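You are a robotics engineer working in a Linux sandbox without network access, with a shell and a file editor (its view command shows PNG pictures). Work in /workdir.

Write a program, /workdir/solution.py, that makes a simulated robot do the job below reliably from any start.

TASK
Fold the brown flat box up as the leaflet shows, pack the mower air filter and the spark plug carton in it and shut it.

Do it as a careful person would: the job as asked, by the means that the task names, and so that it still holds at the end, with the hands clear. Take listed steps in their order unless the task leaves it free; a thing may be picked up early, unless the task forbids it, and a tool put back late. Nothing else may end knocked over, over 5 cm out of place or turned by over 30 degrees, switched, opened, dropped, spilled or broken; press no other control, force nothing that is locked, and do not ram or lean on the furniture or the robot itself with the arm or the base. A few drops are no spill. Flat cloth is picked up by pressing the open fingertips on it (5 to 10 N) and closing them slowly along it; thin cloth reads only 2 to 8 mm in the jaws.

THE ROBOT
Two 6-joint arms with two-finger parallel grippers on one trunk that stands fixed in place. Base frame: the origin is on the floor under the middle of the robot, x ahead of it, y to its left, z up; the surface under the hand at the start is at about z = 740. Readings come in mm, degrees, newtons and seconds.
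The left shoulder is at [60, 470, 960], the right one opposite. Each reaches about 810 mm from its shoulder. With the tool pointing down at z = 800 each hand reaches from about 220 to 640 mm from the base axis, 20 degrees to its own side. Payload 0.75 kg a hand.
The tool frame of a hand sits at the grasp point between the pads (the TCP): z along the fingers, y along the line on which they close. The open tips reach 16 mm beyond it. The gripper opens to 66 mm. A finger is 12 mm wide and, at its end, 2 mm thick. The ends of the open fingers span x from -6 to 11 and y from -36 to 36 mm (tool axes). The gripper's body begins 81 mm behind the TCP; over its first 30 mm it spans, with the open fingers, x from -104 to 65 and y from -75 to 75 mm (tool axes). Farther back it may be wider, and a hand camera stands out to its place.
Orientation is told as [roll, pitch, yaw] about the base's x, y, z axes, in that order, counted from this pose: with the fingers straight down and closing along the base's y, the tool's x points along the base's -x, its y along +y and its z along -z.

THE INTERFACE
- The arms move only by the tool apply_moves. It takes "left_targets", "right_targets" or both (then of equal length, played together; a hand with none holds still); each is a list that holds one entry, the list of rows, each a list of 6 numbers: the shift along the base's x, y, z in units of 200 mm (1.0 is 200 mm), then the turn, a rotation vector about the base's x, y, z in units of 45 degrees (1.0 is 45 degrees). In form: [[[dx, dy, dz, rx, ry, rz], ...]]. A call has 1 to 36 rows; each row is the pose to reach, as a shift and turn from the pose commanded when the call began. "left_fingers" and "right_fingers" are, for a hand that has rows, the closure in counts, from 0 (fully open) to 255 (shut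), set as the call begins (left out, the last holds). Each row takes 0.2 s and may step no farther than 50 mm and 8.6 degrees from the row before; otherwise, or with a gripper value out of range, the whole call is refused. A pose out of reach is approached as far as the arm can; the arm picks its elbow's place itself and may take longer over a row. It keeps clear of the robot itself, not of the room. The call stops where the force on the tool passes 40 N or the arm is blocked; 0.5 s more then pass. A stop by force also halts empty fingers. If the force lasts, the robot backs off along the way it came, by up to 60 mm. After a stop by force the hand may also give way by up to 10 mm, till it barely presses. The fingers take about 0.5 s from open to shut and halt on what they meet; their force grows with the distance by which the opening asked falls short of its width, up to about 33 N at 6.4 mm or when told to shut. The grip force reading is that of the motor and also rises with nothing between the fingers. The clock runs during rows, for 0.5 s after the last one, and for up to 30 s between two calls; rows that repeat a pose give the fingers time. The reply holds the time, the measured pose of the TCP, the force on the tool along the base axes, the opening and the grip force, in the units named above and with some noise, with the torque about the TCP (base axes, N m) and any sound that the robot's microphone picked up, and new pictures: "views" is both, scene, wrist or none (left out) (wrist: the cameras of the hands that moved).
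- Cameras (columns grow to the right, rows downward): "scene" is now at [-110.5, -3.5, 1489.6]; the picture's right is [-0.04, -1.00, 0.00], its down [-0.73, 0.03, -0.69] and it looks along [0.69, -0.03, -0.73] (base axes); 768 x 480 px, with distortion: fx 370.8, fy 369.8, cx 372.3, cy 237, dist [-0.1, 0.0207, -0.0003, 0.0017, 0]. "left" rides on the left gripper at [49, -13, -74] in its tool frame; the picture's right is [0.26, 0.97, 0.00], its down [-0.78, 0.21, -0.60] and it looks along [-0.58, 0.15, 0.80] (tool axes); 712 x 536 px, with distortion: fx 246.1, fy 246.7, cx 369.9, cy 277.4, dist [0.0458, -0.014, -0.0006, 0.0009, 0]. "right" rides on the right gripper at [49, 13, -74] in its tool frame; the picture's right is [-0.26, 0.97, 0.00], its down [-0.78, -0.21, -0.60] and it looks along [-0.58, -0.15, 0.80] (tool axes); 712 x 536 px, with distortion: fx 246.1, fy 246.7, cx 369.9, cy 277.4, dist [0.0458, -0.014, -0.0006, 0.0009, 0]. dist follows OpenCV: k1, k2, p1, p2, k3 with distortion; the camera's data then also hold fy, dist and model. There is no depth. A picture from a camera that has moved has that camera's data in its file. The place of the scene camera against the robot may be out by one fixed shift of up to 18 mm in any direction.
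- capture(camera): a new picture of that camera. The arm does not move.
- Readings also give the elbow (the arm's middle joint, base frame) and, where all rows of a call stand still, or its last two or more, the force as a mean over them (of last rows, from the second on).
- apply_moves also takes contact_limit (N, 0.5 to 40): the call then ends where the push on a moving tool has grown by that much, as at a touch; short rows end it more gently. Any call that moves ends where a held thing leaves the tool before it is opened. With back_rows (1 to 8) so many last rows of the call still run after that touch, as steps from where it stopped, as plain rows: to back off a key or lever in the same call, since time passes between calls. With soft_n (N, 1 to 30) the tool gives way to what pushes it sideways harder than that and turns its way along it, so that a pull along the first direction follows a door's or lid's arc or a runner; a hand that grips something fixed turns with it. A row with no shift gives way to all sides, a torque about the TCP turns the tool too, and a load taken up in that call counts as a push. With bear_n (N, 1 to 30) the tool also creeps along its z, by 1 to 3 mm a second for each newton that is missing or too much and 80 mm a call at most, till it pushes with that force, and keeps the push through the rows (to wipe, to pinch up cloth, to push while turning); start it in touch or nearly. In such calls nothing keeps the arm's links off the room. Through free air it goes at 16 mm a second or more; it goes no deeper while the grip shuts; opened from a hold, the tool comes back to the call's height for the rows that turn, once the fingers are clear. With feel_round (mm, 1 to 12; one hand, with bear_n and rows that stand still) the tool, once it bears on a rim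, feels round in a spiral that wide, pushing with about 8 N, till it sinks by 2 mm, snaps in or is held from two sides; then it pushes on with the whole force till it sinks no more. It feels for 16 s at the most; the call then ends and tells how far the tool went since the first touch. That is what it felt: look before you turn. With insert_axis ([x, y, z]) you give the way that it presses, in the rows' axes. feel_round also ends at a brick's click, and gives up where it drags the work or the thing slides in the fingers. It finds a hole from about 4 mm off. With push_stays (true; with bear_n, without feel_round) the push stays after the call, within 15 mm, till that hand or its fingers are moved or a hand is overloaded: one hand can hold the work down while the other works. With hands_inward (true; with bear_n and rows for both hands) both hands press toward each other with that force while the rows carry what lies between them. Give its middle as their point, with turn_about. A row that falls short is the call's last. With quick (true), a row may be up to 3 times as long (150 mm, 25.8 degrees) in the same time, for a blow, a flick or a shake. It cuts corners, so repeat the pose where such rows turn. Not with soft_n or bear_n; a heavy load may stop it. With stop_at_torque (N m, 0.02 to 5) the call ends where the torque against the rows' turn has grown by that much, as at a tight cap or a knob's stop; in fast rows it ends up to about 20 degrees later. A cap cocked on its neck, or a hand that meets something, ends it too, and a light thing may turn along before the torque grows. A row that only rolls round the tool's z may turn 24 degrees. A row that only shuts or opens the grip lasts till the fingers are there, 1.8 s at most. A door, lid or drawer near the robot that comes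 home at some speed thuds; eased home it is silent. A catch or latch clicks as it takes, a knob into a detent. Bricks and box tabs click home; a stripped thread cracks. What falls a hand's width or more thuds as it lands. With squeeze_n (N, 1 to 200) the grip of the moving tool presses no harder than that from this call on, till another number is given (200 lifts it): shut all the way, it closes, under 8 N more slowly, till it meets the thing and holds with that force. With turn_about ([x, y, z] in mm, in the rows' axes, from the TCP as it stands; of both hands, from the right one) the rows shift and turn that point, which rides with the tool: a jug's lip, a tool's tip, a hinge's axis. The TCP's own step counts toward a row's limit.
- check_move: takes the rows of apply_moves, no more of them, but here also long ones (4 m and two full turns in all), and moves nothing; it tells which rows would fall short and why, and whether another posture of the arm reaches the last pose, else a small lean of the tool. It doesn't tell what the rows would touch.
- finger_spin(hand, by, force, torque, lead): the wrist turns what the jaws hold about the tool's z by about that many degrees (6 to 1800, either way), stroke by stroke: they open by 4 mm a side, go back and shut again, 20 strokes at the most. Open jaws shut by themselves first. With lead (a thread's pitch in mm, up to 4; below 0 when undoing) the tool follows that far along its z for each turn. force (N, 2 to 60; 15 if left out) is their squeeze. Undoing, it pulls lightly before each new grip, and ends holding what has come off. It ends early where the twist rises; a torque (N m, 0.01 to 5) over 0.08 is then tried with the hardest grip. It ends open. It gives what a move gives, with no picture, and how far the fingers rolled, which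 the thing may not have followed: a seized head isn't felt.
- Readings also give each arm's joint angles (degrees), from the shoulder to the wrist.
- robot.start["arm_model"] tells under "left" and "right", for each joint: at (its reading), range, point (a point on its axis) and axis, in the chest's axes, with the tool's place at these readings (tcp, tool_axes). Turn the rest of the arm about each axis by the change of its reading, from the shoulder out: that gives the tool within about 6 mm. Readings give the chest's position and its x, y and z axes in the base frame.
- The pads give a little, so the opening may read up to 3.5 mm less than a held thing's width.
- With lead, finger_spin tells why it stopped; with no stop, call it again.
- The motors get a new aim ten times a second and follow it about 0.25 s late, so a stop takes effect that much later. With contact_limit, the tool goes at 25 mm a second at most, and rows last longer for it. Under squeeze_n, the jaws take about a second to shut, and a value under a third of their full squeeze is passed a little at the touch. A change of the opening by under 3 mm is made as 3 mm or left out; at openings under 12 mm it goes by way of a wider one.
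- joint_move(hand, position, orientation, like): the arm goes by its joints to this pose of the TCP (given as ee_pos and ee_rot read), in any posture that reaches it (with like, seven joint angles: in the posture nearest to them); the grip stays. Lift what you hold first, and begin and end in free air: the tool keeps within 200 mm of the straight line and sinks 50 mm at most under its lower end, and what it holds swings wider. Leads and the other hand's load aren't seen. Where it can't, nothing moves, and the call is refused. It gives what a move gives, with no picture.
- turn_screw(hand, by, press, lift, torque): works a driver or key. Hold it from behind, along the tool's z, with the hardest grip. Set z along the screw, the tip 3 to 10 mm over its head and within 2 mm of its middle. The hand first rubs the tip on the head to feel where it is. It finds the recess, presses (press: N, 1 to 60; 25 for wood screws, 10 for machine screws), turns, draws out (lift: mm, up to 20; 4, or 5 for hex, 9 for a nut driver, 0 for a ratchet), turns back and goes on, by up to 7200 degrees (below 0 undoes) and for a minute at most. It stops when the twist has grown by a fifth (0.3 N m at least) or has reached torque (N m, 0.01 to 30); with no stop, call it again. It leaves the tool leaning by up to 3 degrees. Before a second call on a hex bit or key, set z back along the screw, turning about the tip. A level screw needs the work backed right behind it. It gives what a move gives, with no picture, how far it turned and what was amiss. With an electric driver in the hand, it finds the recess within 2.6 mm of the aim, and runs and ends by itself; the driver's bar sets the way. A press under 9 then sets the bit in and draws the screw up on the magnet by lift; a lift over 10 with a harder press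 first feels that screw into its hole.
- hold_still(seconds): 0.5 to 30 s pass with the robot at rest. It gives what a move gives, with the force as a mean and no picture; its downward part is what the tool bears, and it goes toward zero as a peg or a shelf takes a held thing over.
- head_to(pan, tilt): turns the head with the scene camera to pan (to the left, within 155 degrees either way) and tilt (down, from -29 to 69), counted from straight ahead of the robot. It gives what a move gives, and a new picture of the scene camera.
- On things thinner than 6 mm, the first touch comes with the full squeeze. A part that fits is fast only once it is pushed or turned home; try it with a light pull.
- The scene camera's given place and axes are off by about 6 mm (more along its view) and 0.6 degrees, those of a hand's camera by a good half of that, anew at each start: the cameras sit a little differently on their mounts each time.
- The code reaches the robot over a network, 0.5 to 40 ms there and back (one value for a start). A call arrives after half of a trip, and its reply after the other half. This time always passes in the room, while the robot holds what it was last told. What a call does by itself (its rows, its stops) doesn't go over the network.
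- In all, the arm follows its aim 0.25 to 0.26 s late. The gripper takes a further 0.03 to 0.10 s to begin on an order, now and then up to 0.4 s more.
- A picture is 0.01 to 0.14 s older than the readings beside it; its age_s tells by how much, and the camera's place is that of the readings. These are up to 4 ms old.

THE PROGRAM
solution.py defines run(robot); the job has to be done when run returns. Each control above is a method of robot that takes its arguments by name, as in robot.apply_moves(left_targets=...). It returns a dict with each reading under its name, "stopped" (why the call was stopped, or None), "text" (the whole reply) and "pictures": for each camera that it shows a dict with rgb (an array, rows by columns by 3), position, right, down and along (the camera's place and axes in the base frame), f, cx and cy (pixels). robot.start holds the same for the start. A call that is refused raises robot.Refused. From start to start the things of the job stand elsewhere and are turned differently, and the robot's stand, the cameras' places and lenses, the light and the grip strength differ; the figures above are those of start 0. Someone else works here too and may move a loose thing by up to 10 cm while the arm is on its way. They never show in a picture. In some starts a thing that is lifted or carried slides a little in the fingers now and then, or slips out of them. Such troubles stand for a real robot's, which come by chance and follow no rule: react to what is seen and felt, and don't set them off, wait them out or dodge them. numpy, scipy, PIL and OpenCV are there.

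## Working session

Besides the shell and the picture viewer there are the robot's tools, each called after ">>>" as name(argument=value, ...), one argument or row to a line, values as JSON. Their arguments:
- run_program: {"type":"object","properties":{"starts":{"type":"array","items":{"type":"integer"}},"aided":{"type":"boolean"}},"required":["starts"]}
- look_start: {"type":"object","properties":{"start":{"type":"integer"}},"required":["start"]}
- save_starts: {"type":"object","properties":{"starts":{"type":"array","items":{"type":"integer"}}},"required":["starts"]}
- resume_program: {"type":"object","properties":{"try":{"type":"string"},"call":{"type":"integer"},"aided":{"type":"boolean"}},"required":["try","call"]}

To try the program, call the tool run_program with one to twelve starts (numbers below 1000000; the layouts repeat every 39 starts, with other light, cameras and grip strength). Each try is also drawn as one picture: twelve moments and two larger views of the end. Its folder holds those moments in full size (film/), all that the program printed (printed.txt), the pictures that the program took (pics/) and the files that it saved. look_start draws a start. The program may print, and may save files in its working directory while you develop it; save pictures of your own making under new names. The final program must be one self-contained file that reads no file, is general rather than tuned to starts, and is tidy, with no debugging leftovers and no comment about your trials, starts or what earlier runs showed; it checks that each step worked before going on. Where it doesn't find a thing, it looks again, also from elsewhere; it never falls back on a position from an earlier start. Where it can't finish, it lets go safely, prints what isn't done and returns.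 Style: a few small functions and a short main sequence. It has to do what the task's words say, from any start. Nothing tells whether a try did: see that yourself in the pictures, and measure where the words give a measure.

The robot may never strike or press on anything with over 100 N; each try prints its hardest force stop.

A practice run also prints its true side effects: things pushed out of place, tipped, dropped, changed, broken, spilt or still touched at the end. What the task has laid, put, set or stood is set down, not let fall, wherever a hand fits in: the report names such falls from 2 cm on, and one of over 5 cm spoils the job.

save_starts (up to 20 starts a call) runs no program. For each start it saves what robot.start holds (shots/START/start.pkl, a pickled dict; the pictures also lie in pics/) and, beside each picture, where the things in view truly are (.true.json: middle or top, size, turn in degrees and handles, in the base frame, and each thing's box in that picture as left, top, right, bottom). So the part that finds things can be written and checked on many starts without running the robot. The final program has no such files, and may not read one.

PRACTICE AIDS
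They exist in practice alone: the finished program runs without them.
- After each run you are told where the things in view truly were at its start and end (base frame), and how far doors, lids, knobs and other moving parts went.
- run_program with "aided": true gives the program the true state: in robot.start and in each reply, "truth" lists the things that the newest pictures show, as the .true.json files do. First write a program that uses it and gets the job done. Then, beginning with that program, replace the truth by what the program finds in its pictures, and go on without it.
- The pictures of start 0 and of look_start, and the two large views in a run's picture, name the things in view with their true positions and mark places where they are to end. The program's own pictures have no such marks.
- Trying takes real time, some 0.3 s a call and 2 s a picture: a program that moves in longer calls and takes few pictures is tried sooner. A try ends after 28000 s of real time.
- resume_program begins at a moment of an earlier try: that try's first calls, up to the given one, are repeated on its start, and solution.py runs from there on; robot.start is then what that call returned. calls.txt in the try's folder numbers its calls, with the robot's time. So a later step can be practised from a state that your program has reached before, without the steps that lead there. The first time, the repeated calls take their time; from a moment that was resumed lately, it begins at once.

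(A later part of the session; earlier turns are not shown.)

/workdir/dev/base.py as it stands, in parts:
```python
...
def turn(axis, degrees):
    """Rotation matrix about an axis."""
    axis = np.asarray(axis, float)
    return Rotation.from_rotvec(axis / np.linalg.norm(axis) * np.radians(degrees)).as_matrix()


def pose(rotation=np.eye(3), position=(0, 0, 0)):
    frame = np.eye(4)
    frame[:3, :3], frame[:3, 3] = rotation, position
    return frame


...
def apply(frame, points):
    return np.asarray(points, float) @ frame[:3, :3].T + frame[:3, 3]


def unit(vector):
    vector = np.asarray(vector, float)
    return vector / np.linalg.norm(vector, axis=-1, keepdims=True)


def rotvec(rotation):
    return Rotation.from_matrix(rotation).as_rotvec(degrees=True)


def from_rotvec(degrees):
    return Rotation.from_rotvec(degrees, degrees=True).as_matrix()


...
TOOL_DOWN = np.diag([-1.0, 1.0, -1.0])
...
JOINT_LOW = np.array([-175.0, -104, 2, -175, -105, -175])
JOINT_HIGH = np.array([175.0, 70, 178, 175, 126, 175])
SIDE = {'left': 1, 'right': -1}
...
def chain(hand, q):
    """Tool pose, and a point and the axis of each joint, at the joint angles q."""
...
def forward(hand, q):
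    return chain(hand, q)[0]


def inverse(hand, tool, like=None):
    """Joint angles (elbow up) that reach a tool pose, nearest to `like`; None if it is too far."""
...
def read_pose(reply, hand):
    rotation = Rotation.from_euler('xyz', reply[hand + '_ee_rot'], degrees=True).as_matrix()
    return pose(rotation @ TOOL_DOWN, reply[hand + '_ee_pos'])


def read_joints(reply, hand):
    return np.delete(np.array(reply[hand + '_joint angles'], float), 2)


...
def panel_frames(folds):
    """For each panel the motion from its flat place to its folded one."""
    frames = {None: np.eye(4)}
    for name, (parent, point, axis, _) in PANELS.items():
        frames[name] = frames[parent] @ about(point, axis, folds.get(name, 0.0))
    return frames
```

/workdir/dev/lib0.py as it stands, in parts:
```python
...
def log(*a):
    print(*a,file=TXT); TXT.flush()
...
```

```bash
cd /workdir; cat > dev/vis.py <<'EOF'


# ---------------------------------------------------------------- seeing

class View:
    """An undistorted picture, with the camera's pose as it was read."""

    def __init__(self, picture):
        self.matrix = np.array([[picture['f'], 0, picture['cx']],
                                [0, picture.get('fy', picture['f']), picture['cy']], [0, 0, 1]])
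        rgb, dist = np.ascontiguousarray(picture['rgb']), np.array(picture.get('dist', np.zeros(5)), float)
        self.rgb = cv2.GaussianBlur(cv2.undistort(rgb, self.matrix, dist).astype(np.float32), (0, 0), 0.7)
        axes = np.array([picture['right'], picture['down'], picture['along']], float).T
        self.pose = pose(Rotation.from_matrix(axes).as_matrix(), picture['position'])

    def pixels(self, points):
        """Pixels of points that are given in the camera's frame."""
        image = points @ self.matrix.T
        return image[..., :2] / np.maximum(image[..., 2:], 1.0)

    def colours(self, pixels):
        pixels = pixels.astype(np.float32)
        return cv2.remap(self.rgb, pixels[..., 0], pixels[..., 1], cv2.INTER_LINEAR)

    def on_level(self, pixels, height, camera=None):
        """Where the rays through these pixels meet a level plane."""
        camera = self.pose if camera is None else camera
        pixels = np.asarray(pixels, float)
        rays = np.concatenate([pixels, np.ones_like(pixels[..., :1])], -1) @ inv(self.matrix).T @ camera[:3, :3].T
        return camera[:3, 3] + rays * ((height - camera[2, 3]) / np.minimum(rays[..., 2:], -1e-3))


def warmth(rgb):
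    """Above zero on brown card, below zero on the blue table."""
    return (rgb[..., 0] - rgb[..., 2]) / (rgb.sum(-1) + 30)


def inside(outline, points):
    """Which points lie inside a polygon."""
    a, b = outline, np.roll(outline, -1, 0)
    x, y = points[:, :1], points[:, 1:2]
    crossing = (a[:, 1] > y) != (b[:, 1] > y)
    cut = a[:, 0] + (y - a[:, 1]) * (b[:, 0] - a[:, 0]) / (b[:, 1] - a[:, 1] + 1e-12)
    return (crossing & (x < cut)).sum(1) % 2 == 1


def first_hits(frames, eye, points):
    """For the rays from the eye through the points: the first panel met (-1: none) and how far past the point."""
    nearest, panel = np.full(len(points), np.inf), np.full(len(points), -1)
    lengths = np.linalg.norm(points - eye, axis=1)
    for index, (name, (_, _, _, outline)) in enumerate(PANELS.items()):
        back = inv(frames[name])
        origin = apply(back, eye)
        rays = apply(back, points) - origin
        for level in (0.0, CARD):
            share = (level - origin[2]) / (rays[:, 2] + 1e-12)
            past = (share - 1) * lengths
            hit = (share > 0) & (past < nearest) & inside(outline, origin[:2] + rays[:, :2] * share[:, None])
            nearest[hit], panel[hit] = past[hit], index
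    return panel, nearest


def edge_samples(spacing=5.0):
    """Points along all panels' edges in the flat box: panel index, point, outward normal."""
    owners, points, normals = [], [], []
    for index, (_, _, _, outline) in enumerate(PANELS.values()):
        for a, b in zip(outline, np.roll(outline, -1, 0)):
            count = int(np.linalg.norm(b - a) / spacing)
            along = unit(b - a)
            for share in (np.arange(count) + 0.5) / max(count, 1):
                owners.append(index)
                points.append([*(a + (b - a) * share), CARD / 2])
                normals.append([along[1], -along[0], 0])
    return np.array(owners), np.array(points), np.array(normals)


EDGE_OWNER, EDGE_POINT, EDGE_NORMAL = edge_samples()
NAMES = list(PANELS)


def visible_edges(view, camera, folds):
    """The edge points that a camera (pose in the box's frame) sees: their panel, their place on the flat box,
    their outward direction in the picture, and the panel that lies behind them (-1: none)."""
    frames = panel_frames(folds)
    stack = np.array([frames[name] for name in NAMES])[EDGE_OWNER]
    points = np.einsum('nij,nj->ni', stack[:, :3, :3], EDGE_POINT) + stack[:, :3, 3]
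    outward, face = np.einsum('nij,nj->ni', stack[:, :3, :3], EDGE_NORMAL), stack[:, :3, 2]
    eye, back = camera[:3, 3], inv(camera)
    along = np.cross(face, outward)
    across = unit(np.cross(along, points - eye))
    across *= np.sign((across * outward).sum(1, keepdims=True))
    lift = np.sign((across * face).sum(1, keepdims=True)) * CARD / 2
    points = points + face * lift
    seen = apply(back, points)
    pixels = view.pixels(seen)
    step = view.pixels(apply(back, points + along)) - pixels
    normals = unit(step[:, ::-1] * [1, -1] + 1e-9)
    normals *= np.sign(((view.pixels(apply(back, points + across)) - pixels) * normals).sum(1, keepdims=True))
    margin = across * np.maximum(2.0, 2.5 * seen[:, 2:] / view.matrix[0, 0])
    front, front_past = first_hits(frames, eye, points - margin)
    behind, behind_past = first_hits(frames, eye, points + margin)
    height, width = view.rgb.shape[:2]
    good = ((seen[:, 2] > 25) & (pixels > 3).all(1) & (pixels < [width - 4, height - 4]).all(1)
            & (front == EDGE_OWNER) & (behind != EDGE_OWNER) & (behind_past > -2))
    return EDGE_OWNER[good], (EDGE_POINT + Z * lift)[good], normals[good], behind[good], behind_past[good]


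def place_edges(owners, flat, folds):
    frames = panel_frames(folds)
    stack = np.array([frames[name] for name in NAMES])[owners]
    return np.einsum('nij,nj->ni', stack[:, :3, :3], flat) + stack[:, :3, 3]


def find_outline(view, pixels, normals, reach):
    """How far along each normal the card ends and the blue table begins (nan where that is not seen)."""
    offsets = np.arange(-reach - 5, reach + 6.0)
    rgb = view.colours(pixels[:, None] + normals[:, None] * offsets[:, None])
    warm, light = warmth(rgb), rgb.sum(-1)
    signal = rgb[..., 0] - rgb[..., 2]
    slope = signal[:, 4:-6] - signal[:, 6:-4]
    likely = ((warm[:, 2:-8] > 0.04) & (warm[:, 8:-2] < -0.02) & (light[:, 2:-8] > 110) & (light[:, 10:] > 110))
    score = np.where(likely, slope / (1 + (offsets[5:-5] / reach) ** 2), 0)
    best = np.clip(score.argmax(1), 1, score.shape[1] - 2)
    rows = np.arange(len(best))
    low, top, high = slope[rows, best - 1], slope[rows, best], slope[rows, best + 1]
    found = offsets[5:-5][best] + np.clip(0.5 * (high - low) / np.maximum(2 * top - low - high, 1e-3), -1, 1)
    return np.where(score[rows, best] > 4, found, np.nan)


def fit_view(view, camera, folds, spread=(10.0, 4.0), loose=None, reaches=(40, 25, 12, 6, 3, 3)):
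    """Fits the camera's pose in the box's frame, and the creases in `loose` (name: spread), to a picture."""
    loose = loose or {}
    sigma = np.array([spread[0]] * 3 + [spread[1]] * 3 + list(loose.values()), float)

    def state(x):
        moved = pose(from_rotvec(x[3:6]) @ camera[:3, :3], camera[:3, 3] + x[:3])
        return moved, {**folds, **{name: folds.get(name, 0.0) + d for name, d in zip(loose, x[6:])}}

    def predicted(x):
        moved, bent = state(x)
        return view.pixels(apply(inv(moved), place_edges(owners, flat, bent)))

    x = np.zeros(len(sigma))
    for reach in reaches:
        owners, flat, normals, behind, _ = visible_edges(view, *state(x))
        owners, flat, normals = owners[behind < 0], flat[behind < 0], normals[behind < 0]
        if len(owners) < 10:
            return None
        pixels = predicted(x)
        offset = find_outline(view, pixels, normals, reach)
        ok = ~np.isnan(offset)
        owners, flat, normals, target = owners[ok], flat[ok], normals[ok], (pixels + normals * offset[:, None])[ok]
        if ok.sum() < 10:
            return None
        for scale in (reach / 2, reach / 4, reach / 6):
            pixels = predicted(x)
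            error = ((target - pixels) * normals).sum(1)
            slopes = np.array([((predicted(x + d * 0.01) - pixels) * normals).sum(1) / 0.01 for d in np.eye(len(x))]).T
            weight = 1 / (1 + (error / scale) ** 2) ** 2 / (2 * scale + 1) ** 2
            normal = slopes.T @ (slopes * weight[:, None]) + np.diag(sigma ** -2)
            x = x + np.linalg.solve(normal, slopes.T @ (weight * error) - x / sigma ** 2)
    moved, bent = state(x)
    return dict(camera=moved, folds=bent, count=int((np.abs(error) < 1).sum()), tried=len(ok),
                rms=float(np.sqrt(np.mean(np.minimum(error ** 2, 4)))), doubt=np.sqrt(np.diag(inv(normal))),
                owners=owners, flat=flat, error=error, normals=normals, target=target)
EOF
cat > dev/dbg.py <<'EOF'
import sys,pickle,os
HERE=os.path.dirname(os.path.abspath(__file__))
for f in os.environ.get('PARTS','base vis').split(): exec(open(f'{HERE}/{f}.py').read())
np.set_printoptions(precision=1,suppress=True,linewidth=200)
TN={'right side':'side+','left side':'side-','front wall':'front','wall top':'rim','inner wall':'inner','back wall':'back','lid':'lid','lid flap':'flap',
 'right front ear':'front ear+','left front ear':'front ear-','right back ear':'back ear+','left back ear':'back ear-','right lid wing':'wing+','left lid wing':'wing-'}
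def true_state(things):
    folds={};A=[];B=[];box=None
    for t in things:
        n=t['name']
        if n=='brown flat box': box=t
        if n[15:] in TN: folds[TN[n[15:]]]=t['now']
    if box is None: return None,folds
    F=panel_frames(folds)
    piv={'side+':(91.5,0),'side-':(-91.5,0),'front':(0,-81.5),'back':(0,81.6),'lid':(0,130.6),'rim':(0,-130.5),'front ear+':(116.7,-78.2),'front ear-':(-116.7,-78.2),'back ear+':(116.7,78.3),'back ear-':(-116.7,78.3),'wing+':(87,207.3),'wing-':(-87,207.3),'flap':(0,283.6),'inner':(0,-137.3)}
    A=[np.array([0,0.])];B=[box['centre'][:2]]
    for t in things:
        k=TN.get(t['name'][15:])
        if k:
            p=PANELS[k][0];ok=True
            while p not in(None,'bottom'):
                ok&=p in folds;p=PANELS[p][0]
            if ok: A.append(apply(F[k],[*piv[k],1.5])[:2]);B.append(t['pivot'][:2])
    A=np.array(A);B=np.array(B);a=A-A.mean(0);b=B-B.mean(0)
    y=np.degrees(np.arctan2((a[:,0]*b[:,1]-a[:,1]*b[:,0]).sum(),(a*b).sum())) if len(A)>2 else box['yaw']
    R=turn(Z,y)
    return pose(R,[*(B.mean(0)-R[:2,:2]@A.mean(0)),TABLE]),folds
def overlay(view,camera,folds,scale=1,fit=None):
    im=np.clip(view.rgb[...,::-1],0,255).astype(np.uint8).copy()
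    im=cv2.resize(im,None,fx=scale,fy=scale)
    o,flat,n,behind,_=visible_edges(view,camera,folds)
    px=view.pixels(apply(inv(camera),place_edges(o,flat,folds)))
    for p,b in zip(px,behind): cv2.circle(im,tuple(int(v) for v in ((p+0.5)*scale-0.5)*16),16,(0,0,255) if b<0 else (0,160,0),-1,cv2.LINE_AA,4)
    return im
def sheet(ims,cols=2,name='tmp/v.png',sc=1):
    h=max(i.shape[0] for i in ims);w=max(i.shape[1] for i in ims)
    ims=[cv2.copyMakeBorder(i,0,h-i.shape[0],0,w-i.shape[1],0) for i in ims]
    while len(ims)%cols: ims.append(ims[0]*0)
    a=np.vstack([np.hstack(ims[i:i+cols]) for i in range(0,len(ims),cols)])
    cv2.imwrite(name,cv2.resize(a,None,fx=sc,fy=sc,interpolation=cv2.INTER_AREA))
EOF
cat > dev/t2.py <<'EOF'
from dbg import *
import time
L=pickle.load(open('runs/004_start28/log.pkl','rb'))
B,_=true_state(L[3][1]['truth']);print(B)
ims=[]
for tag,o in L[2:7]:
    v=View(o['pictures']['left']);t=time.time()
    c0=inv(B)@v.pose
    r=fit_view(v,c0,{})
    c=r['camera']
    T=read_pose(o,'left');Tt=B@c@inv(v.pose)@T
    print(r['count'],r['tried'],round(r['rms'],2),'tcp err',Tt[:3,3]-T[:3,3],rotvec(Tt[:3,:3]@T[:3,:3].T),r['doubt'],round(time.time()-t,2))
    ims.append(overlay(v,c,{}))
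sheet(ims[:4])
EOF
python3 dev/t2.py
```

```text
[[  1.   -0.1   0.  419.6]
 [  0.1   1.    0.  160.1]
 [  0.    0.    1.  740. ]
 [  0.    0.    0.    1. ]]
236 318 0.29 tcp err [ -3.1  11.6 -18.3] [ 3.1  2.3 -2.4] [1.2 0.7 0.4 0.1 0.2 0.1] 0.09
233 320 0.25 tcp err [ 2.9  4.2 -6.5] [ 1.2  1.1 -2.9] [1.2 0.9 0.2 0.1 0.2 0.1] 0.09
196 255 0.32 tcp err [ 2.7  3.  -5.3] [ 0.9  1.5 -2.9] [2.5 0.8 0.3 0.1 0.5 0.1] 0.08
157 202 0.38 tcp err [ 1.4  1.1 -3.7] [ 0.6  1.6 -2.8] [2.6 1.6 0.7 0.3 0.5 0.1] 0.08
258 317 0.19 tcp err [ 3.   2.3 -5.7] [ 1.5  1.2 -2.5] [3.2 1.8 0.5 0.2 0.4 0.1] 0.09
```

View /workdir/tmp/v.png

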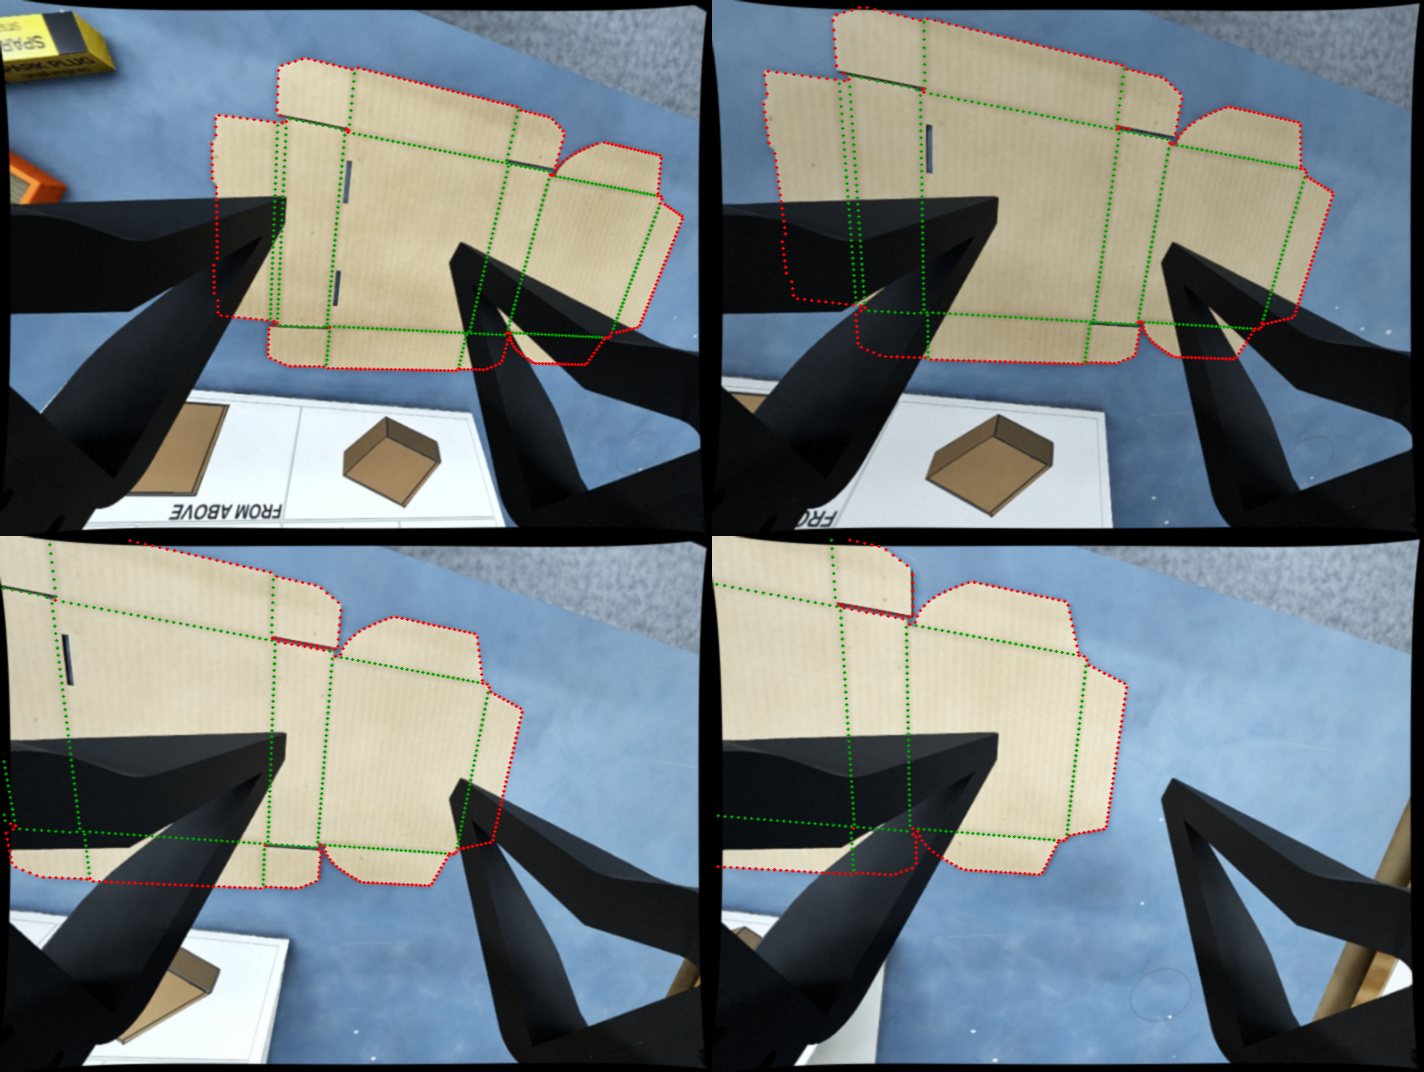

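```bash
cd /workdir; cat > dev/lib1.py <<'EOF'

import pickle
np.set_printoptions(precision=1,suppress=True,linewidth=200)
LOG=[]
TXT=open('log.txt','w')
def log(*a):
    print(*a,file=TXT); TXT.flush()
def keep(tag,o,**k):
    LOG.append((tag,o,k))
def dump():
    pickle.dump(LOG,open('log.pkl','wb'))
def between(a,b,s):
    return pose(from_rotvec(rotvec(b[:3,:3]@a[:3,:3].T)*s)@a[:3,:3],a[:3,3]+(b[:3,3]-a[:3,3])*s)
def line(a,b,step=35,rstep=7):
    n=int(max(np.linalg.norm(b[:3,3]-a[:3,3])/step,np.linalg.norm(rotvec(b[:3,:3]@a[:3,:3].T))/rstep))+1
    return [between(a,b,k/n) for k in range(1,n+1)]
def path_ok(hand,poses,q):
    for T in poses:
        p=inverse(hand,T,q)
        if p is None or (p<JOINT_LOW+6).any() or (p>JOINT_HIGH-6).any() or p[2]<30 or abs(p[4])<12 or np.abs(p-q).max()>20: return None
        q=p
    return q
EOF
cat > dev/e2.py <<'EOF'
def run(robot):
    rng=np.random.default_rng(1)
    cmd={h:read_pose(robot.start,h) for h in SIDE}
    q={h:read_joints(robot.start,h) for h in SIDE}
    box=[t for t in robot.start['truth'] if t['name']=='brown flat box'][0]
    c=np.array(box['centre'])
    keep('start',robot.start)
    def go(h,T,views='none'):
        P=line(cmd[h],T);P+=[T]*2
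        rows=[list(np.r_[(p[:3,3]-cmd[h][:3,3])/200,rotvec(p[:3,:3]@cmd[h][:3,:3].T)/45]) for p in P]
        q0=q[h];Q=[]
        for p in P: q0=inverse(h,p,q0);Q.append(q0)
        o=robot.apply_moves(**{h+'_targets':[rows]},views=views)
        cmd[h]=T;q[h]=q0
        keep('go',o,hand=h,Q=np.array(Q),T=T)
        log(h,q0,read_joints(o,h)-q0,o['stopped'],'reach' in o['text'])
    for h in SIDE:
        other='left' if h=='right' else 'right'
        go(other,pose(TOOL_DOWN,[330,400*SIDE[other],1000]))
        n=0
        while n<26:
            az=rng.uniform(0,360);tilt=rng.uniform(0,55)
            R=turn([np.cos(np.radians(az)),np.sin(np.radians(az)),0],tilt)@turn(Z,rng.uniform(-180,180))@TOOL_DOWN
            T=pose(R,[rng.uniform(290,470),rng.uniform(-120,300),rng.uniform(800,880)])
            body=T[:3,3]-T[:3,2]*120
            if not 300<body[0]<470: continue
            cam=apply(T,[49,-13*SIDE[h],-74]);d=unit(c-cam)@R
            if d@unit([-0.15,0,1])<0.88: continue
            P=line(cmd[h],T)
            if len(P)>18 or path_ok(h,P,q[h]) is None: continue
            go(h,T,'wrist');n+=1
        go(h,pose(cmd[h][:3,:3],cmd[h][:3,3]+[0,60*SIDE[h],90]))
    dump()
EOF
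cat dev/base.py dev/lib1.py dev/e2.py > solution.py
```

```text
(no output)
```

>>> run_program(
  starts=[18],
  aided=true,
)

```text
start 18: the program ran to its end; ended at 170 s after 56 calls; force stops 0; side effects: none; picture: runs/005_start18/film.png
truly, at the start (base frame, mm): brown flat box middle [360.0, 61.0, 741.0], turned -1.0 degrees; mower air filter middle [563.0, -129.0, 750.0], turned 94.0 degrees; brown flat box inside top [360.0, 63.0, 743.0], turned -1.0 degrees; spark plug carton middle [367.0, -234.0, 751.0], turned 146.0 degrees; brown flat box inner wall middle [357.0, -100.0, 741.0], turned to 0.0 degrees (shut 90.0, open 0.0); brown flat box wall top middle [358.0, -73.0, 741.0], turned to -0.0 degrees (shut 90.0, open 0.0); brown flat box front wall middle [358.0, -45.0, 741.0], turned to -0.0 degrees (shut 90.0, open 0.0); brown flat box left side middle [244.0, 63.0, 741.0], turned to 0.0 degrees (shut 90.0, open 0.0); brown flat box left front ear middle [242.0, -44.0, 741.0], turned to -0.0 degrees (shut 90.0, open 0.0); brown flat box left back ear middle [246.0, 169.0, 741.0], turned to 0.0 degrees (shut 90.0, open 0.0); brown flat box back wall middle [362.0, 168.0, 741.0], turned to -0.0 degrees (shut 90.0, open 0.0); brown flat box right front ear middle [474.0, -48.0, 741.0], turned to -0.0 degrees (shut 90.0, open 0.0); brown flat box right side middle [476.0, 59.0, 741.0], turned to 0.0 degrees (shut 90.0, open 0.0); brown flat box left lid wing middle [258.0, 274.0, 741.0], turned to 0.0 degrees (shut 90.0, open 0.0); brown flat box lid middle [364.0, 269.0, 741.0], turned to 0.0 degrees (shut 90.0, open 0.0); brown flat box right back ear middle [478.0, 165.0, 741.0], turned to 0.0 degrees (shut 90.0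, open 0.0)
truly, at the end (base frame, mm): brown flat box middle [360.0, 61.0, 741.0], turned -1.0 degrees; mower air filter middle [563.0, -129.0, 750.0], turned 94.0 degrees; brown flat box inside top [360.0, 63.0, 743.0], turned -1.0 degrees; spark plug carton middle [367.0, -234.0, 751.0], turned 146.0 degrees; brown flat box right front ear middle [474.0, -48.0, 741.0], turned to -0.0 degrees (shut 90.0, open 0.0); brown flat box inner wall middle [357.0, -100.0, 741.0], turned to 0.0 degrees (shut 90.0, open 0.0); brown flat box wall top middle [358.0, -73.0, 741.0], turned to -0.0 degrees (shut 90.0, open 0.0); brown flat box front wall middle [358.0, -45.0, 741.0], turned to -0.0 degrees (shut 90.0, open 0.0); brown flat box right side middle [476.0, 59.0, 741.0], turned to 0.0 degrees (shut 90.0, open 0.0); brown flat box lid flap middle [365.0, 365.0, 741.0], turned to 0.0 degrees (shut 90.0, open 0.0); brown flat box left front ear middle [242.0, -44.0, 741.0], turned to -0.0 degrees (shut 90.0, open 0.0); brown flat box lid middle [364.0, 269.0, 741.0], turned to 0.0 degrees (shut 90.0, open 0.0); brown flat box left lid wing middle [258.0, 274.0, 741.0], turned to 0.0 degrees (shut 90.0, open 0.0); brown flat box right lid wing middle [470.0, 270.0, 741.0], turned to 0.0 degrees (shut 90.0, open 0.0); leaflet middle [748.0, -6.0, 873.0], turned -83.0 degrees; brown flat box left side middle [244.0, 63.0, 741.0], turned to 0.0 degrees (shut 90.0, open 0.0)
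truly, parts that move: brown flat box inner wall turns from 90 (shut) to 0 (open) degrees: 0 at the start, 0 to 0 on the way, 0 at the end; brown flat box wall top turns from 90 (shut) to 0 (open) degrees: -0 at the start, -0 to -0 on the way, -0 at the end; brown flat box front wall turns from 90 (shut) to 0 (open) degrees: -0 at the start, -0 to -0 on the way, -0 at the end; brown flat box left side turns from 90 (shut) to 0 (open) degrees: 0 at the start, 0 to 0 on the way, 0 at the end; brown flat box left front ear turns from 90 (shut) to 0 (open) degrees: -0 at the start, -0 to -0 on the way, -0 at the end; brown flat box left back ear turns from 90 (shut) to 0 (open) degrees: 0 at the start, 0 to 0 on the way, 0 at the end; brown flat box back wall turns from 90 (shut) to 0 (open) degrees: -0 at the start, -0 to -0 on the way, -0 at the end; brown flat box right front ear turns from 90 (shut) to 0 (open) degrees: -0 at the start, -0 to -0 on the way, -0 at the end
```

```bash
cd /workdir; cat > dev/t3.py <<'EOF'
from dbg import *
from scipy.optimize import least_squares
L=pickle.load(open(sys.argv[1]+'/log.pkl','rb'))
B,_=true_state(L[0][1]['truth'])
D={h:[] for h in SIDE}
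for tag,o,k in L[1:]:
    h=k['hand']
    if h not in o['pictures']: continue
    v=View(o['pictures'][h]);r=fit_view(v,inv(B)@v.pose,{})
    Q=k['Q'];q=read_joints(o,h);last=Q[-3]-Q[-5]
    if r is None or r['count']<90 or r['rms']>0.6: print('bad',r and (r['count'],r['rms']));continue
    T=read_pose(o,h);Tt=B@r['camera']@inv(v.pose)@T
    e=inverse(h,Tt,q)
    D[h].append((q,T,Tt,last,Q[-1],r['doubt'],np.array(o[h+'_mean force']),np.array(o[h+'_torque'])))
    if len(D[h])<13: print(h[0],q.round(0).astype(int),'dir',np.sign(last).astype(int),'lag',q-Q[-1],'true-read',e-q,Tt[:3,3]-T[:3,3])
pickle.dump(D,open(sys.argv[1]+'/cal.pkl','wb'))
EOF
python3 dev/t3.py runs/005_start18
```

```text
l [ 51  37  69   7  86 140] dir [-1  1  1  1 -1  1] lag [ 0.7 -0.5 -0.5 -1.4  1.   0.5] true-read [ 2.3  0.5 -1.3 -3.8 -0.5  3. ] [-1.1 -9.1 -0.3]
l [41 31 83  4 62 83] dir [-1 -1  1  1 -1 -1] lag [ 0.4  0.8  1.  -0.7 -0.7  0.7] true-read [ 2.4 -1.   1.4 -4.5 -1.7  3.4] [-5.2 -5.1  1.7]
l [ 57  56  42   3  95 -21] dir [ 1  1 -1 -1  1 -1] lag [-0.7 -0.2  0.1  1.2  0.9 -0.3] true-read [ 1.3 -0.6  0.9 -4.  -1.6  1.6] [ 3.7 -1.   0.7]
l [ 32  36 100  67  40 -94] dir [-1  1  1  1 -1 -1] lag [-0.4  0.9 -0.5 -0.8  2.2  0.7] true-read [ 1.  -0.6  1.5 -3.6 -2.3  1. ] [-8.2  4.6 -8.6]
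l [  40   49   64   41   80 -142] dir [ 1  1 -1 -1  1 -1] lag [-0.1  0.2 -1.1 -0.9  2.4  1.8] true-read [ 1.5  0.3 -0.6 -4.1 -1.7  2.4] [ -0.2  -2.2 -10.1]
l [ 52  45  55  -2  90 -59] dir [ 1  1 -1 -1  1  1] lag [-0.5  0.6 -1.3  1.2  2.3 -0.6] true-read [ 1.5 -0.1 -0.2 -4.4 -1.2  2.1] [ 5.  -3.6  2. ]
l [48 47 62  7 84 44] dir [-1 -1  1  1 -1  1] lag [ 0.   0.8  1.7  0.2 -1.  -0.3] true-read [ 1.9 -0.7  0.7 -4.1 -1.2  2.8] [-1.3 -2.6  0.5]
l [ 62  35  85 -10  49 144] dir [ 1 -1  1 -1 -1  1] lag [ 0.4  1.3  0.4 -1.6  0.5  1.4] true-read [ 2.5 -0.1 -0.1 -4.4 -0.8  3.3] [ -8.1 -11.6   3.7]
l [ 38  24 102  19  58 106] dir [-1 -1  1  1  1 -1] lag [ 0.7  0.3  0.6 -1.6 -0.5  1.8] true-read [ 2.5 -0.6  0.1 -4.1 -0.9  3.5] [-3.5 -4.3  0.5]
bad (76, 0.5499914828651368)
l [  9  29 113  53  66 -67] dir [-1  1 -1 -1  1 -1] lag [-0.6 -0.7  0.7  0.7  1.3  0.1] true-read [ 1.  -0.9  1.7 -4.2 -2.4  1.4] [-11.8   7.5  -9.9]
l [ 48  26  89   4  66 100] dir [ 1  1 -1 -1  1  1] lag [ 0.1 -1.3  1.1 -0.8 -0.   0.6] true-read [ 2.6 -0.5  0.4 -4.2 -1.   3.3] [-4.1 -6.1  1.7]
l [ 41  47  59  16 102  52] dir [-1  1 -1  1  1 -1] lag [-0.1 -1.8  2.7  0.  -1.5 -0. ] true-read [ 1.9 -1.2  1.2 -4.  -1.6  2.6] [-2.8 -0.9 -1.5]
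r [63 56 41 -8 91 20] dir [ 1  1 -1 -1  1 -1] lag [-0.4 -0.5  1.1  0.7 -0.6 -0.3] true-read [ 0.6  3.3 -4.5 -3.5  2.7 -4.7] [ 6.9 -0.5 -7.4]
r [ 41  44  79  30  48 -43] dir [-1  1  1  1 -1 -1] lag [-0.3  1.3  0.2  1.1  0.7 -0.8] true-read [ 1.1  1.2 -1.2 -4.   0.4 -2.9] [-2.   0.7 -9.5]
bad (75, 0.3099864545989715)
r [ 60  51  62 -17  48 -17] dir [ 1  1 -1 -1  1 -1] lag [-0.6 -0.4  1.1  1.9  0.1 -1.6] true-read [ 1.   1.3 -1.1 -3.9  1.3 -3.6] [ 0.3 -0.3 -5.7]
r [ 58  63  32  -1  87 -82] dir [ 1  1 -1  1  1 -1] lag [-0.5  1.4 -2.3  0.9  2.8 -0.4] true-read [ 1.   1.1 -0.6 -3.4  0.3 -4.1] [ 1.1 -2.5 -9.2]
r [ 65  58  39   0  65 -57] dir [ 1 -1  1 -1 -1  1] lag [-0.4  2.7 -0.9  1.9  1.7 -1.5] true-read [ 0.9  1.5 -1.  -3.5  0.5 -4.2] [  0.3  -1.  -11.4]
r [ 62  44  78 -15  40 -50] dir [-1 -1  1 -1 -1  1] lag [-0.3  2.4 -1.2  3.   1.8 -3.3] true-read [ 0.7  1.2 -0.1 -3.8 -0.  -3.8] [ 0.5 -1.3 -9.2]
r [ 36  29 108  63  51 -32] dir [-1 -1  1  1  1  1] lag [-0.2  1.2  0.4  0.8  0.2 -0.5] true-read [ 1.1  1.1 -1.2 -3.8 -0.1 -3.2] [-4.9  0.1 -9.9]
r [ 35  45  72  35  72 113] dir [-1  1 -1 -1  1  1] lag [ 0.5 -0.8  1.1 -1.4 -0.4  0.9] true-read [ 0.7  1.1 -0.7 -3.3  0.5 -4.1] [ -2.5  -5.  -12.1]
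bad (32, 1.2097781792586766)
bad (67, 0.6628773368369096)
r [ 60  34  99   3  16 142] dir [ 1 -1  1 -1 -1  1] lag [ 0.6  1.7 -0.4 -5.8  1.3  6.3] true-read [ 0.   1.2 -0.6 -2.7  0.7 -5.1] [  1.3  -2.6 -10.3]
r [ 42  21 112  46  29  31] dir [-1 -1  1 -1  1 -1] lag [ 0.4  0.8  0.5 -0.2 -1.   0.9] true-read [ 0.2  1.8 -2.1 -4.9  1.8 -2.4] [ 1.6 -0.3 -8.7]
bad (89, 0.26504066636157253)
bad (68, 0.8780262707341824)
bad (17, 1.4248376144753259)
bad (79, 0.37490790002353774)
r [ 54  45  65  10  49 -63] dir [-1  1 -1  1  1 -1] lag [-0.5  0.4 -0.4  1.3  1.9 -1.4] true-read [ 1.1  0.9 -0.2 -3.7 -0.  -3.5] [-2.2 -0.6 -9.9]
r [ 42  56  48  17  78 -25] dir [-1  1 -1  1  1  1] lag [-0.4 -0.1  0.8  1.   0.4 -0.9] true-read [ 1.1  1.9 -2.5 -3.6  1.3 -3.4] [ 1.1 -0.2 -9.4]
bad (47, 0.9534590468264582)
bad (85, 0.3881837571836733)
```

```bash
cd /workdir; cat > dev/t4.py <<'EOF'
from dbg import *
from scipy.optimize import least_squares
np.set_printoptions(precision=2)
D=pickle.load(open(sys.argv[1]+'/cal.pkl','rb'))
def gravity(h,q):
    T,P,A=chain(h,q)
    masses=[(0.8,(P[0]+P[2])/2,1),(0.9,P[2]*0.45+P[3]*0.55,2),(0.9,apply(T,[-10,0,-110]),5)]
    return np.array([sum(m*np.cross(c-P[j],[0,0,-9.81])@A[j]/1000 for m,c,k in masses if k>=j) for j in range(6)])
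for h in SIDE:
    d=D[h]
    G=np.array([gravity(h,x[0]) for x in d]);S=np.array([np.sign(x[3]) for x in d])
    feats={'g':G,'sg':np.tanh(G/0.05)*[0,0,0,1,1,1],'dir':S,'q':np.array([x[0] for x in d])/90,'sin':np.sin(np.radians([x[0] for x in d])),'cos':np.cos(np.radians([x[0] for x in d])),'lag':np.array([x[0]-x[4] for x in d])}
    for use in ([],['g'],['sg'],['dir'],['q'],['lag'],['g','sg'],['g','sg','dir'],['g','sg','q']):
        def res(x):
            out=[]
            M=pose(from_rotvec(x[9:12]),x[6:9])
            for i,(q,T,Tt,*_) in enumerate(d):
                dq=x[:6]+sum(x[12+6*k:18+6*k]*feats[u][i] for k,u in enumerate(use))
                F=forward(h,q+dq)@inv(forward(h,q))@T@M
                out+=[F[:3,3]-Tt[:3,3],rotvec(F[:3,:3]@Tt[:3,:3].T)*3]
            return np.r_[np.concatenate(out),x[:6]/5,x[6:9]/3,x[9:12]/0.4,x[12:]/3]
        r=least_squares(res,np.zeros(12+6*len(use)))
        e=r.fun[:6*len(d)].reshape(-1,6)
        print(h,len(d),use,'rms',np.sqrt((e**2).mean(0)),'off',r.x[:6],*r.x[12:].reshape(-1,6), r.x[6:12] if not use else '')
EOF
python3 dev/t4.py runs/005_start18
```

```text
left 25 [] rms [0.7  0.64 0.51 0.61 0.86 0.44] off [ 1.81 -0.05  0.39 -4.05 -1.84  2.36] [ 4.23  2.91 -3.32 -0.2   0.02 -0.  ]
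left 25 ['g'] rms [0.68 0.66 0.48 0.62 0.76 0.42] off [ 1.81 -0.57  0.64 -4.04 -1.8   2.38] [-0.    0.06 -0.07  0.16  0.17 -0.83] 
left 25 ['sg'] rms [0.7  0.64 0.51 0.61 0.84 0.44] off [ 1.81 -0.06  0.39 -4.04 -1.83  2.36] [ 0.   -0.    0.    0.01  0.02 -0.09] 
left 25 ['dir'] rms [0.69 0.62 0.49 0.62 0.8  0.46] off [ 1.81 -0.05  0.4  -4.06 -1.86  2.36] [ 0.01 -0.01 -0.02  0.04  0.01  0.1 ] 
left 25 ['q'] rms [0.63 0.64 0.5  0.62 0.77 0.47] off [ 1.88 -0.17  0.27 -4.05 -2.06  2.35] [-0.12  0.38  0.13  0.04  0.27  0.08] 
left 25 ['lag'] rms [0.68 0.59 0.44 0.64 0.85 0.47] off [ 1.81 -0.05  0.43 -4.06 -1.82  2.36] [ 0.08  0.01 -0.02 -0.08 -0.07 -0.05] 
left 25 ['g', 'sg'] rms [0.67 0.64 0.47 0.62 0.77 0.43] off [ 1.81 -0.57  0.62 -4.04 -1.8   2.38] [-0.    0.06 -0.07  0.26 -0.02 -0.1 ] [-0.   -0.    0.   -0.03  0.06 -0.08] 
left 25 ['g', 'sg', 'dir'] rms [0.66 0.62 0.47 0.61 0.74 0.44] off [ 1.81 -0.56  0.69 -4.06 -1.82  2.37] [ 0.    0.06 -0.08  0.11 -0.02  0.02] [-0.    0.   -0.   -0.01  0.06 -0.05] [ 0.02 -0.01 -0.02  0.03  0.02  0.09] 
left 25 ['g', 'sg', 'q'] rms [0.59 0.69 0.39 0.52 0.59 0.38] off [ 1.91 -1.95  0.27 -4.06 -2.45  2.39] [-0.    0.3  -0.15  0.45  0.56  0.1 ] [ 0.   -0.   -0.   -0.01  0.08 -0.09] [-0.15 -1.38  0.59  0.19  1.04  0.06] 
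right 17 [] rms [0.75 1.4  1.06 0.92 0.67 0.65] off [ 0.48  0.82 -0.41 -3.04  0.58 -4.44] [-3.51  1.54  2.63  0.43  0.1  -0.04]
right 17 ['g'] rms [0.87 1.02 1.01 0.86 0.67 0.65] off [ 0.5   0.62 -0.03 -3.2   0.45 -4.42] [ 0.    0.02 -0.1  -0.82  1.04  1.96] 
right 17 ['sg'] rms [0.84 1.25 1.05 0.9  0.66 0.55] off [ 0.48  0.81 -0.41 -3.14  0.52 -4.46] [ 0.    0.    0.   -0.11  0.12  0.24] 
right 17 ['dir'] rms [0.82 1.28 0.78 0.95 0.61 0.64] off [ 0.48  0.92 -0.47 -3.05  0.53 -4.46] [-0.02 -0.09 -0.   -0.01 -0.02 -0.08] 
right 17 ['q'] rms [0.81 1.05 1.1  0.87 0.71 0.54] off [ 1.07  1.24 -0.37 -3.16  0.55 -4.43] [-0.93 -0.24 -0.21  0.54 -0.26  0.1 ] 
right 17 ['lag'] rms [0.83 1.34 0.66 0.82 0.64 0.5 ] off [ 0.49  0.73 -0.43 -3.06  0.44 -4.39] [0.05 0.09 0.04 0.2  0.16 0.2 ] 
right 17 ['g', 'sg'] rms [0.8  0.99 1.02 0.8  0.68 0.57] off [ 0.52  0.67 -0.05 -3.24  0.45 -4.39] [-0.    0.01 -0.09 -0.97  2.38 -0.25] [-0.    0.   -0.    0.05 -0.34  0.25] 
right 17 ['g', 'sg', 'dir'] rms [0.84 0.96 0.63 0.82 0.64 0.54] off [ 0.53  0.4  -0.35 -3.28  0.41 -4.37] [-0.    0.05 -0.02 -0.83  2.08 -0.17] [-0.    0.    0.   -0.01 -0.28  0.23] [-0.   -0.08  0.03 -0.07  0.08 -0.06] 
right 17 ['g', 'sg', 'q'] rms [0.76 0.85 1.07 0.66 0.71 0.44] off [ 1.01  1.19 -1.36 -3.2   0.22 -4.37] [ 0.   -0.06  0.11 -0.7   2.63 -0.02] [ 0.   -0.   -0.   -0.01 -0.38  0.33] [-0.8   0.88  0.42 -0.19  0.35  0.14] 
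```

```bash
cd /workdir
cat > dev/e3.py <<'EOF'
def run(robot):
    cmd={h:read_pose(robot.start,h) for h in SIDE}
    q={h:read_joints(robot.start,h) for h in SIDE}
    def go(h,T,hold=2,tag='',step=35,**kw):
        P=line(cmd[h],T,step);P+=[T]*hold
        rows=[list(np.r_[(p[:3,3]-cmd[h][:3,3])/200,rotvec(p[:3,:3]@cmd[h][:3,:3].T)/45]) for p in P]
        q0=inverse(h,T,q[h])
        o=robot.apply_moves(**{h+'_targets':[rows]},**kw)
        cmd[h]=T;q[h]=q0
        keep(tag,o,hand=h,T=T)
        M=read_pose(o,h)
        log(tag,o['clock'],T[:3,3],'dq',read_joints(o,h)-q0,'dp',M[:3,3]-T[:3,3],rotvec(M[:3,:3]@T[:3,:3].T),'F',np.array(o.get(h+'_mean force',o[h+'_contact_force'])),o['stopped'] or '')
        return o
    h='left'
    p=np.array([400,180,850.])
    go(h,pose(TOOL_DOWN,p),hold=0,left_fingers=255)
    go(h,pose(TOOL_DOWN,p),hold=0,tag='same')
    go(h,pose(TOOL_DOWN,p),hold=10,tag='same')
    for ax in (2,0):
        for d in (-3,-3,-3,3,3,3,3,3):
            p[ax]+=d;go(h,pose(TOOL_DOWN,p),hold=0,tag=f'{ax} {d}')
    for d in (-20,-20,20,20):
        p[1]+=d;go(h,pose(TOOL_DOWN,p),hold=0,tag=f'1 {d}')
    for d in (-20,-20,20,20):
        p[1]+=d;go(h,pose(TOOL_DOWN,p),hold=0,step=2,tag=f'1 slow {d}')
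    p[2]=775;go(h,pose(TOOL_DOWN,p),tag='down')
    for k in range(9):
        p[2]-=4;go(h,pose(TOOL_DOWN,p),tag='down',views='wrist' if k in(0,8) else 'none')
    p[2]=800;go(h,pose(TOOL_DOWN,p),tag='up')
    p[2]=730;o=go(h,pose(TOOL_DOWN,p),tag='limit',contact_limit=5,step=5);log(o['text'][:700])
    for k in range(2): go(h,pose(TOOL_DOWN,p),tag='same')
    dump()
EOF
cat dev/base.py dev/lib1.py dev/e3.py > solution.py
```

```text
(no output)
```

>>> run_program(
  starts=[18],
)

```text
start 18: the program ran to its end; ended at 49 s after 41 calls; force stops 0; side effects: spares box back is still touched; picture: runs/006_start18/film.png
truly, at the start (base frame, mm): brown flat box middle [360.0, 61.0, 741.0], turned -1.0 degrees; mower air filter middle [563.0, -129.0, 750.0], turned 94.0 degrees; brown flat box inside top [360.0, 63.0, 743.0], turned -1.0 degrees; spark plug carton middle [367.0, -234.0, 751.0], turned 146.0 degrees; brown flat box inner wall middle [357.0, -100.0, 741.0], turned to 0.0 degrees (shut 90.0, open 0.0); brown flat box wall top middle [358.0, -73.0, 741.0], turned to -0.0 degrees (shut 90.0, open 0.0); brown flat box front wall middle [358.0, -45.0, 741.0], turned to -0.0 degrees (shut 90.0, open 0.0); brown flat box left side middle [244.0, 63.0, 741.0], turned to 0.0 degrees (shut 90.0, open 0.0); brown flat box left front ear middle [242.0, -44.0, 741.0], turned to -0.0 degrees (shut 90.0, open 0.0); brown flat box left back ear middle [246.0, 169.0, 741.0], turned to 0.0 degrees (shut 90.0, open 0.0); brown flat box back wall middle [362.0, 168.0, 741.0], turned to -0.0 degrees (shut 90.0, open 0.0); brown flat box right front ear middle [474.0, -48.0, 741.0], turned to -0.0 degrees (shut 90.0, open 0.0); brown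 flat box right side middle [476.0, 59.0, 741.0], turned to 0.0 degrees (shut 90.0, open 0.0); brown flat box left lid wing middle [258.0, 274.0, 741.0], turned to 0.0 degrees (shut 90.0, open 0.0); brown flat box lid middle [364.0, 269.0, 741.0], turned to 0.0 degrees (shut 90.0, open 0.0); brown flat box right back ear middle [478.0, 165.0, 741.0], turned to 0.0 degrees (shut 90.0, open 0.0)
truly, at the end (base frame, mm): brown flat box middle [362.0, 60.0, 741.0], turned -1.0 degrees; mower air filter middle [563.0, -129.0, 750.0], turned 94.0 degrees; brown flat box inside top [362.0, 62.0, 743.0], turned -1.0 degrees; spark plug carton middle [367.0, -234.0, 751.0], turned 146.0 degrees; brown flat box back wall middle [363.0, 167.0, 741.0], turned to -0.0 degrees (shut 90.0, open 0.0); brown flat box right back ear middle [479.0, 164.0, 742.0], turned to 0.0 degrees (shut 90.0, open 0.0); brown flat box lid middle [365.0, 268.0, 741.0], turned to 0.0 degrees (shut 90.0, open 0.0); brown flat box right lid wing middle [471.0, 269.0, 742.0], turned to 0.0 degrees (shut 90.0, open 0.0); brown flat box right side middle [478.0, 59.0, 742.0], turned to 0.0 degrees (shut 90.0, open 0.0); brown flat box left back ear middle [247.0, 168.0, 742.0], turned to 0.0 degrees (shut 90.0, open 0.0); brown flat box left lid wing middle [259.0, 273.0, 742.0], turned to 0.0 degrees (shut 90.0, open 0.0); brown flat box lid flap middle [367.0, 364.0, 741.0], turned to -0.0 degrees (shut 90.0, open 0.0); brown flat box left side middle [246.0, 62.0, 742.0], turned to 0.0 degrees (shut 90.0, open 0.0); brown flat box front wall middle [360.0, -46.0, 742.0], turned to 0.0 degrees (shut 90.0, open 0.0); brown flat box right front ear middle [476.0, -49.0, 742.0], turned to 0.0 degrees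 (shut 90.0, open 0.0); brown flat box wall top middle [360.0, -74.0, 742.0], turned to -0.0 degrees (shut 90.0, open 0.0)
truly, parts that move: brown flat box inner wall turns from 90 (shut) to 0 (open) degrees: 0 at the start, 0 to 0 on the way, 0 at the end; brown flat box wall top turns from 90 (shut) to 0 (open) degrees: -0 at the start, -0 to -0 on the way, -0 at the end; brown flat box front wall turns from 90 (shut) to 0 (open) degrees: -0 at the start, -0 to -0 on the way, 0 at the end; brown flat box left side turns from 90 (shut) to 0 (open) degrees: 0 at the start, 0 to 0 on the way, 0 at the end; brown flat box left front ear turns from 90 (shut) to 0 (open) degrees: -0 at the start, -0 to -0 on the way, -0 at the end; brown flat box left back ear turns from 90 (shut) to 0 (open) degrees: 0 at the start, 0 to 0 on the way, 0 at the end; brown flat box back wall turns from 90 (shut) to 0 (open) degrees: -0 at the start, -0 to -0 on the way, -0 at the end; brown flat box right front ear turns from 90 (shut) to 0 (open) degrees: -0 at the start, -0 to -0 on the way, 0 at the end
```

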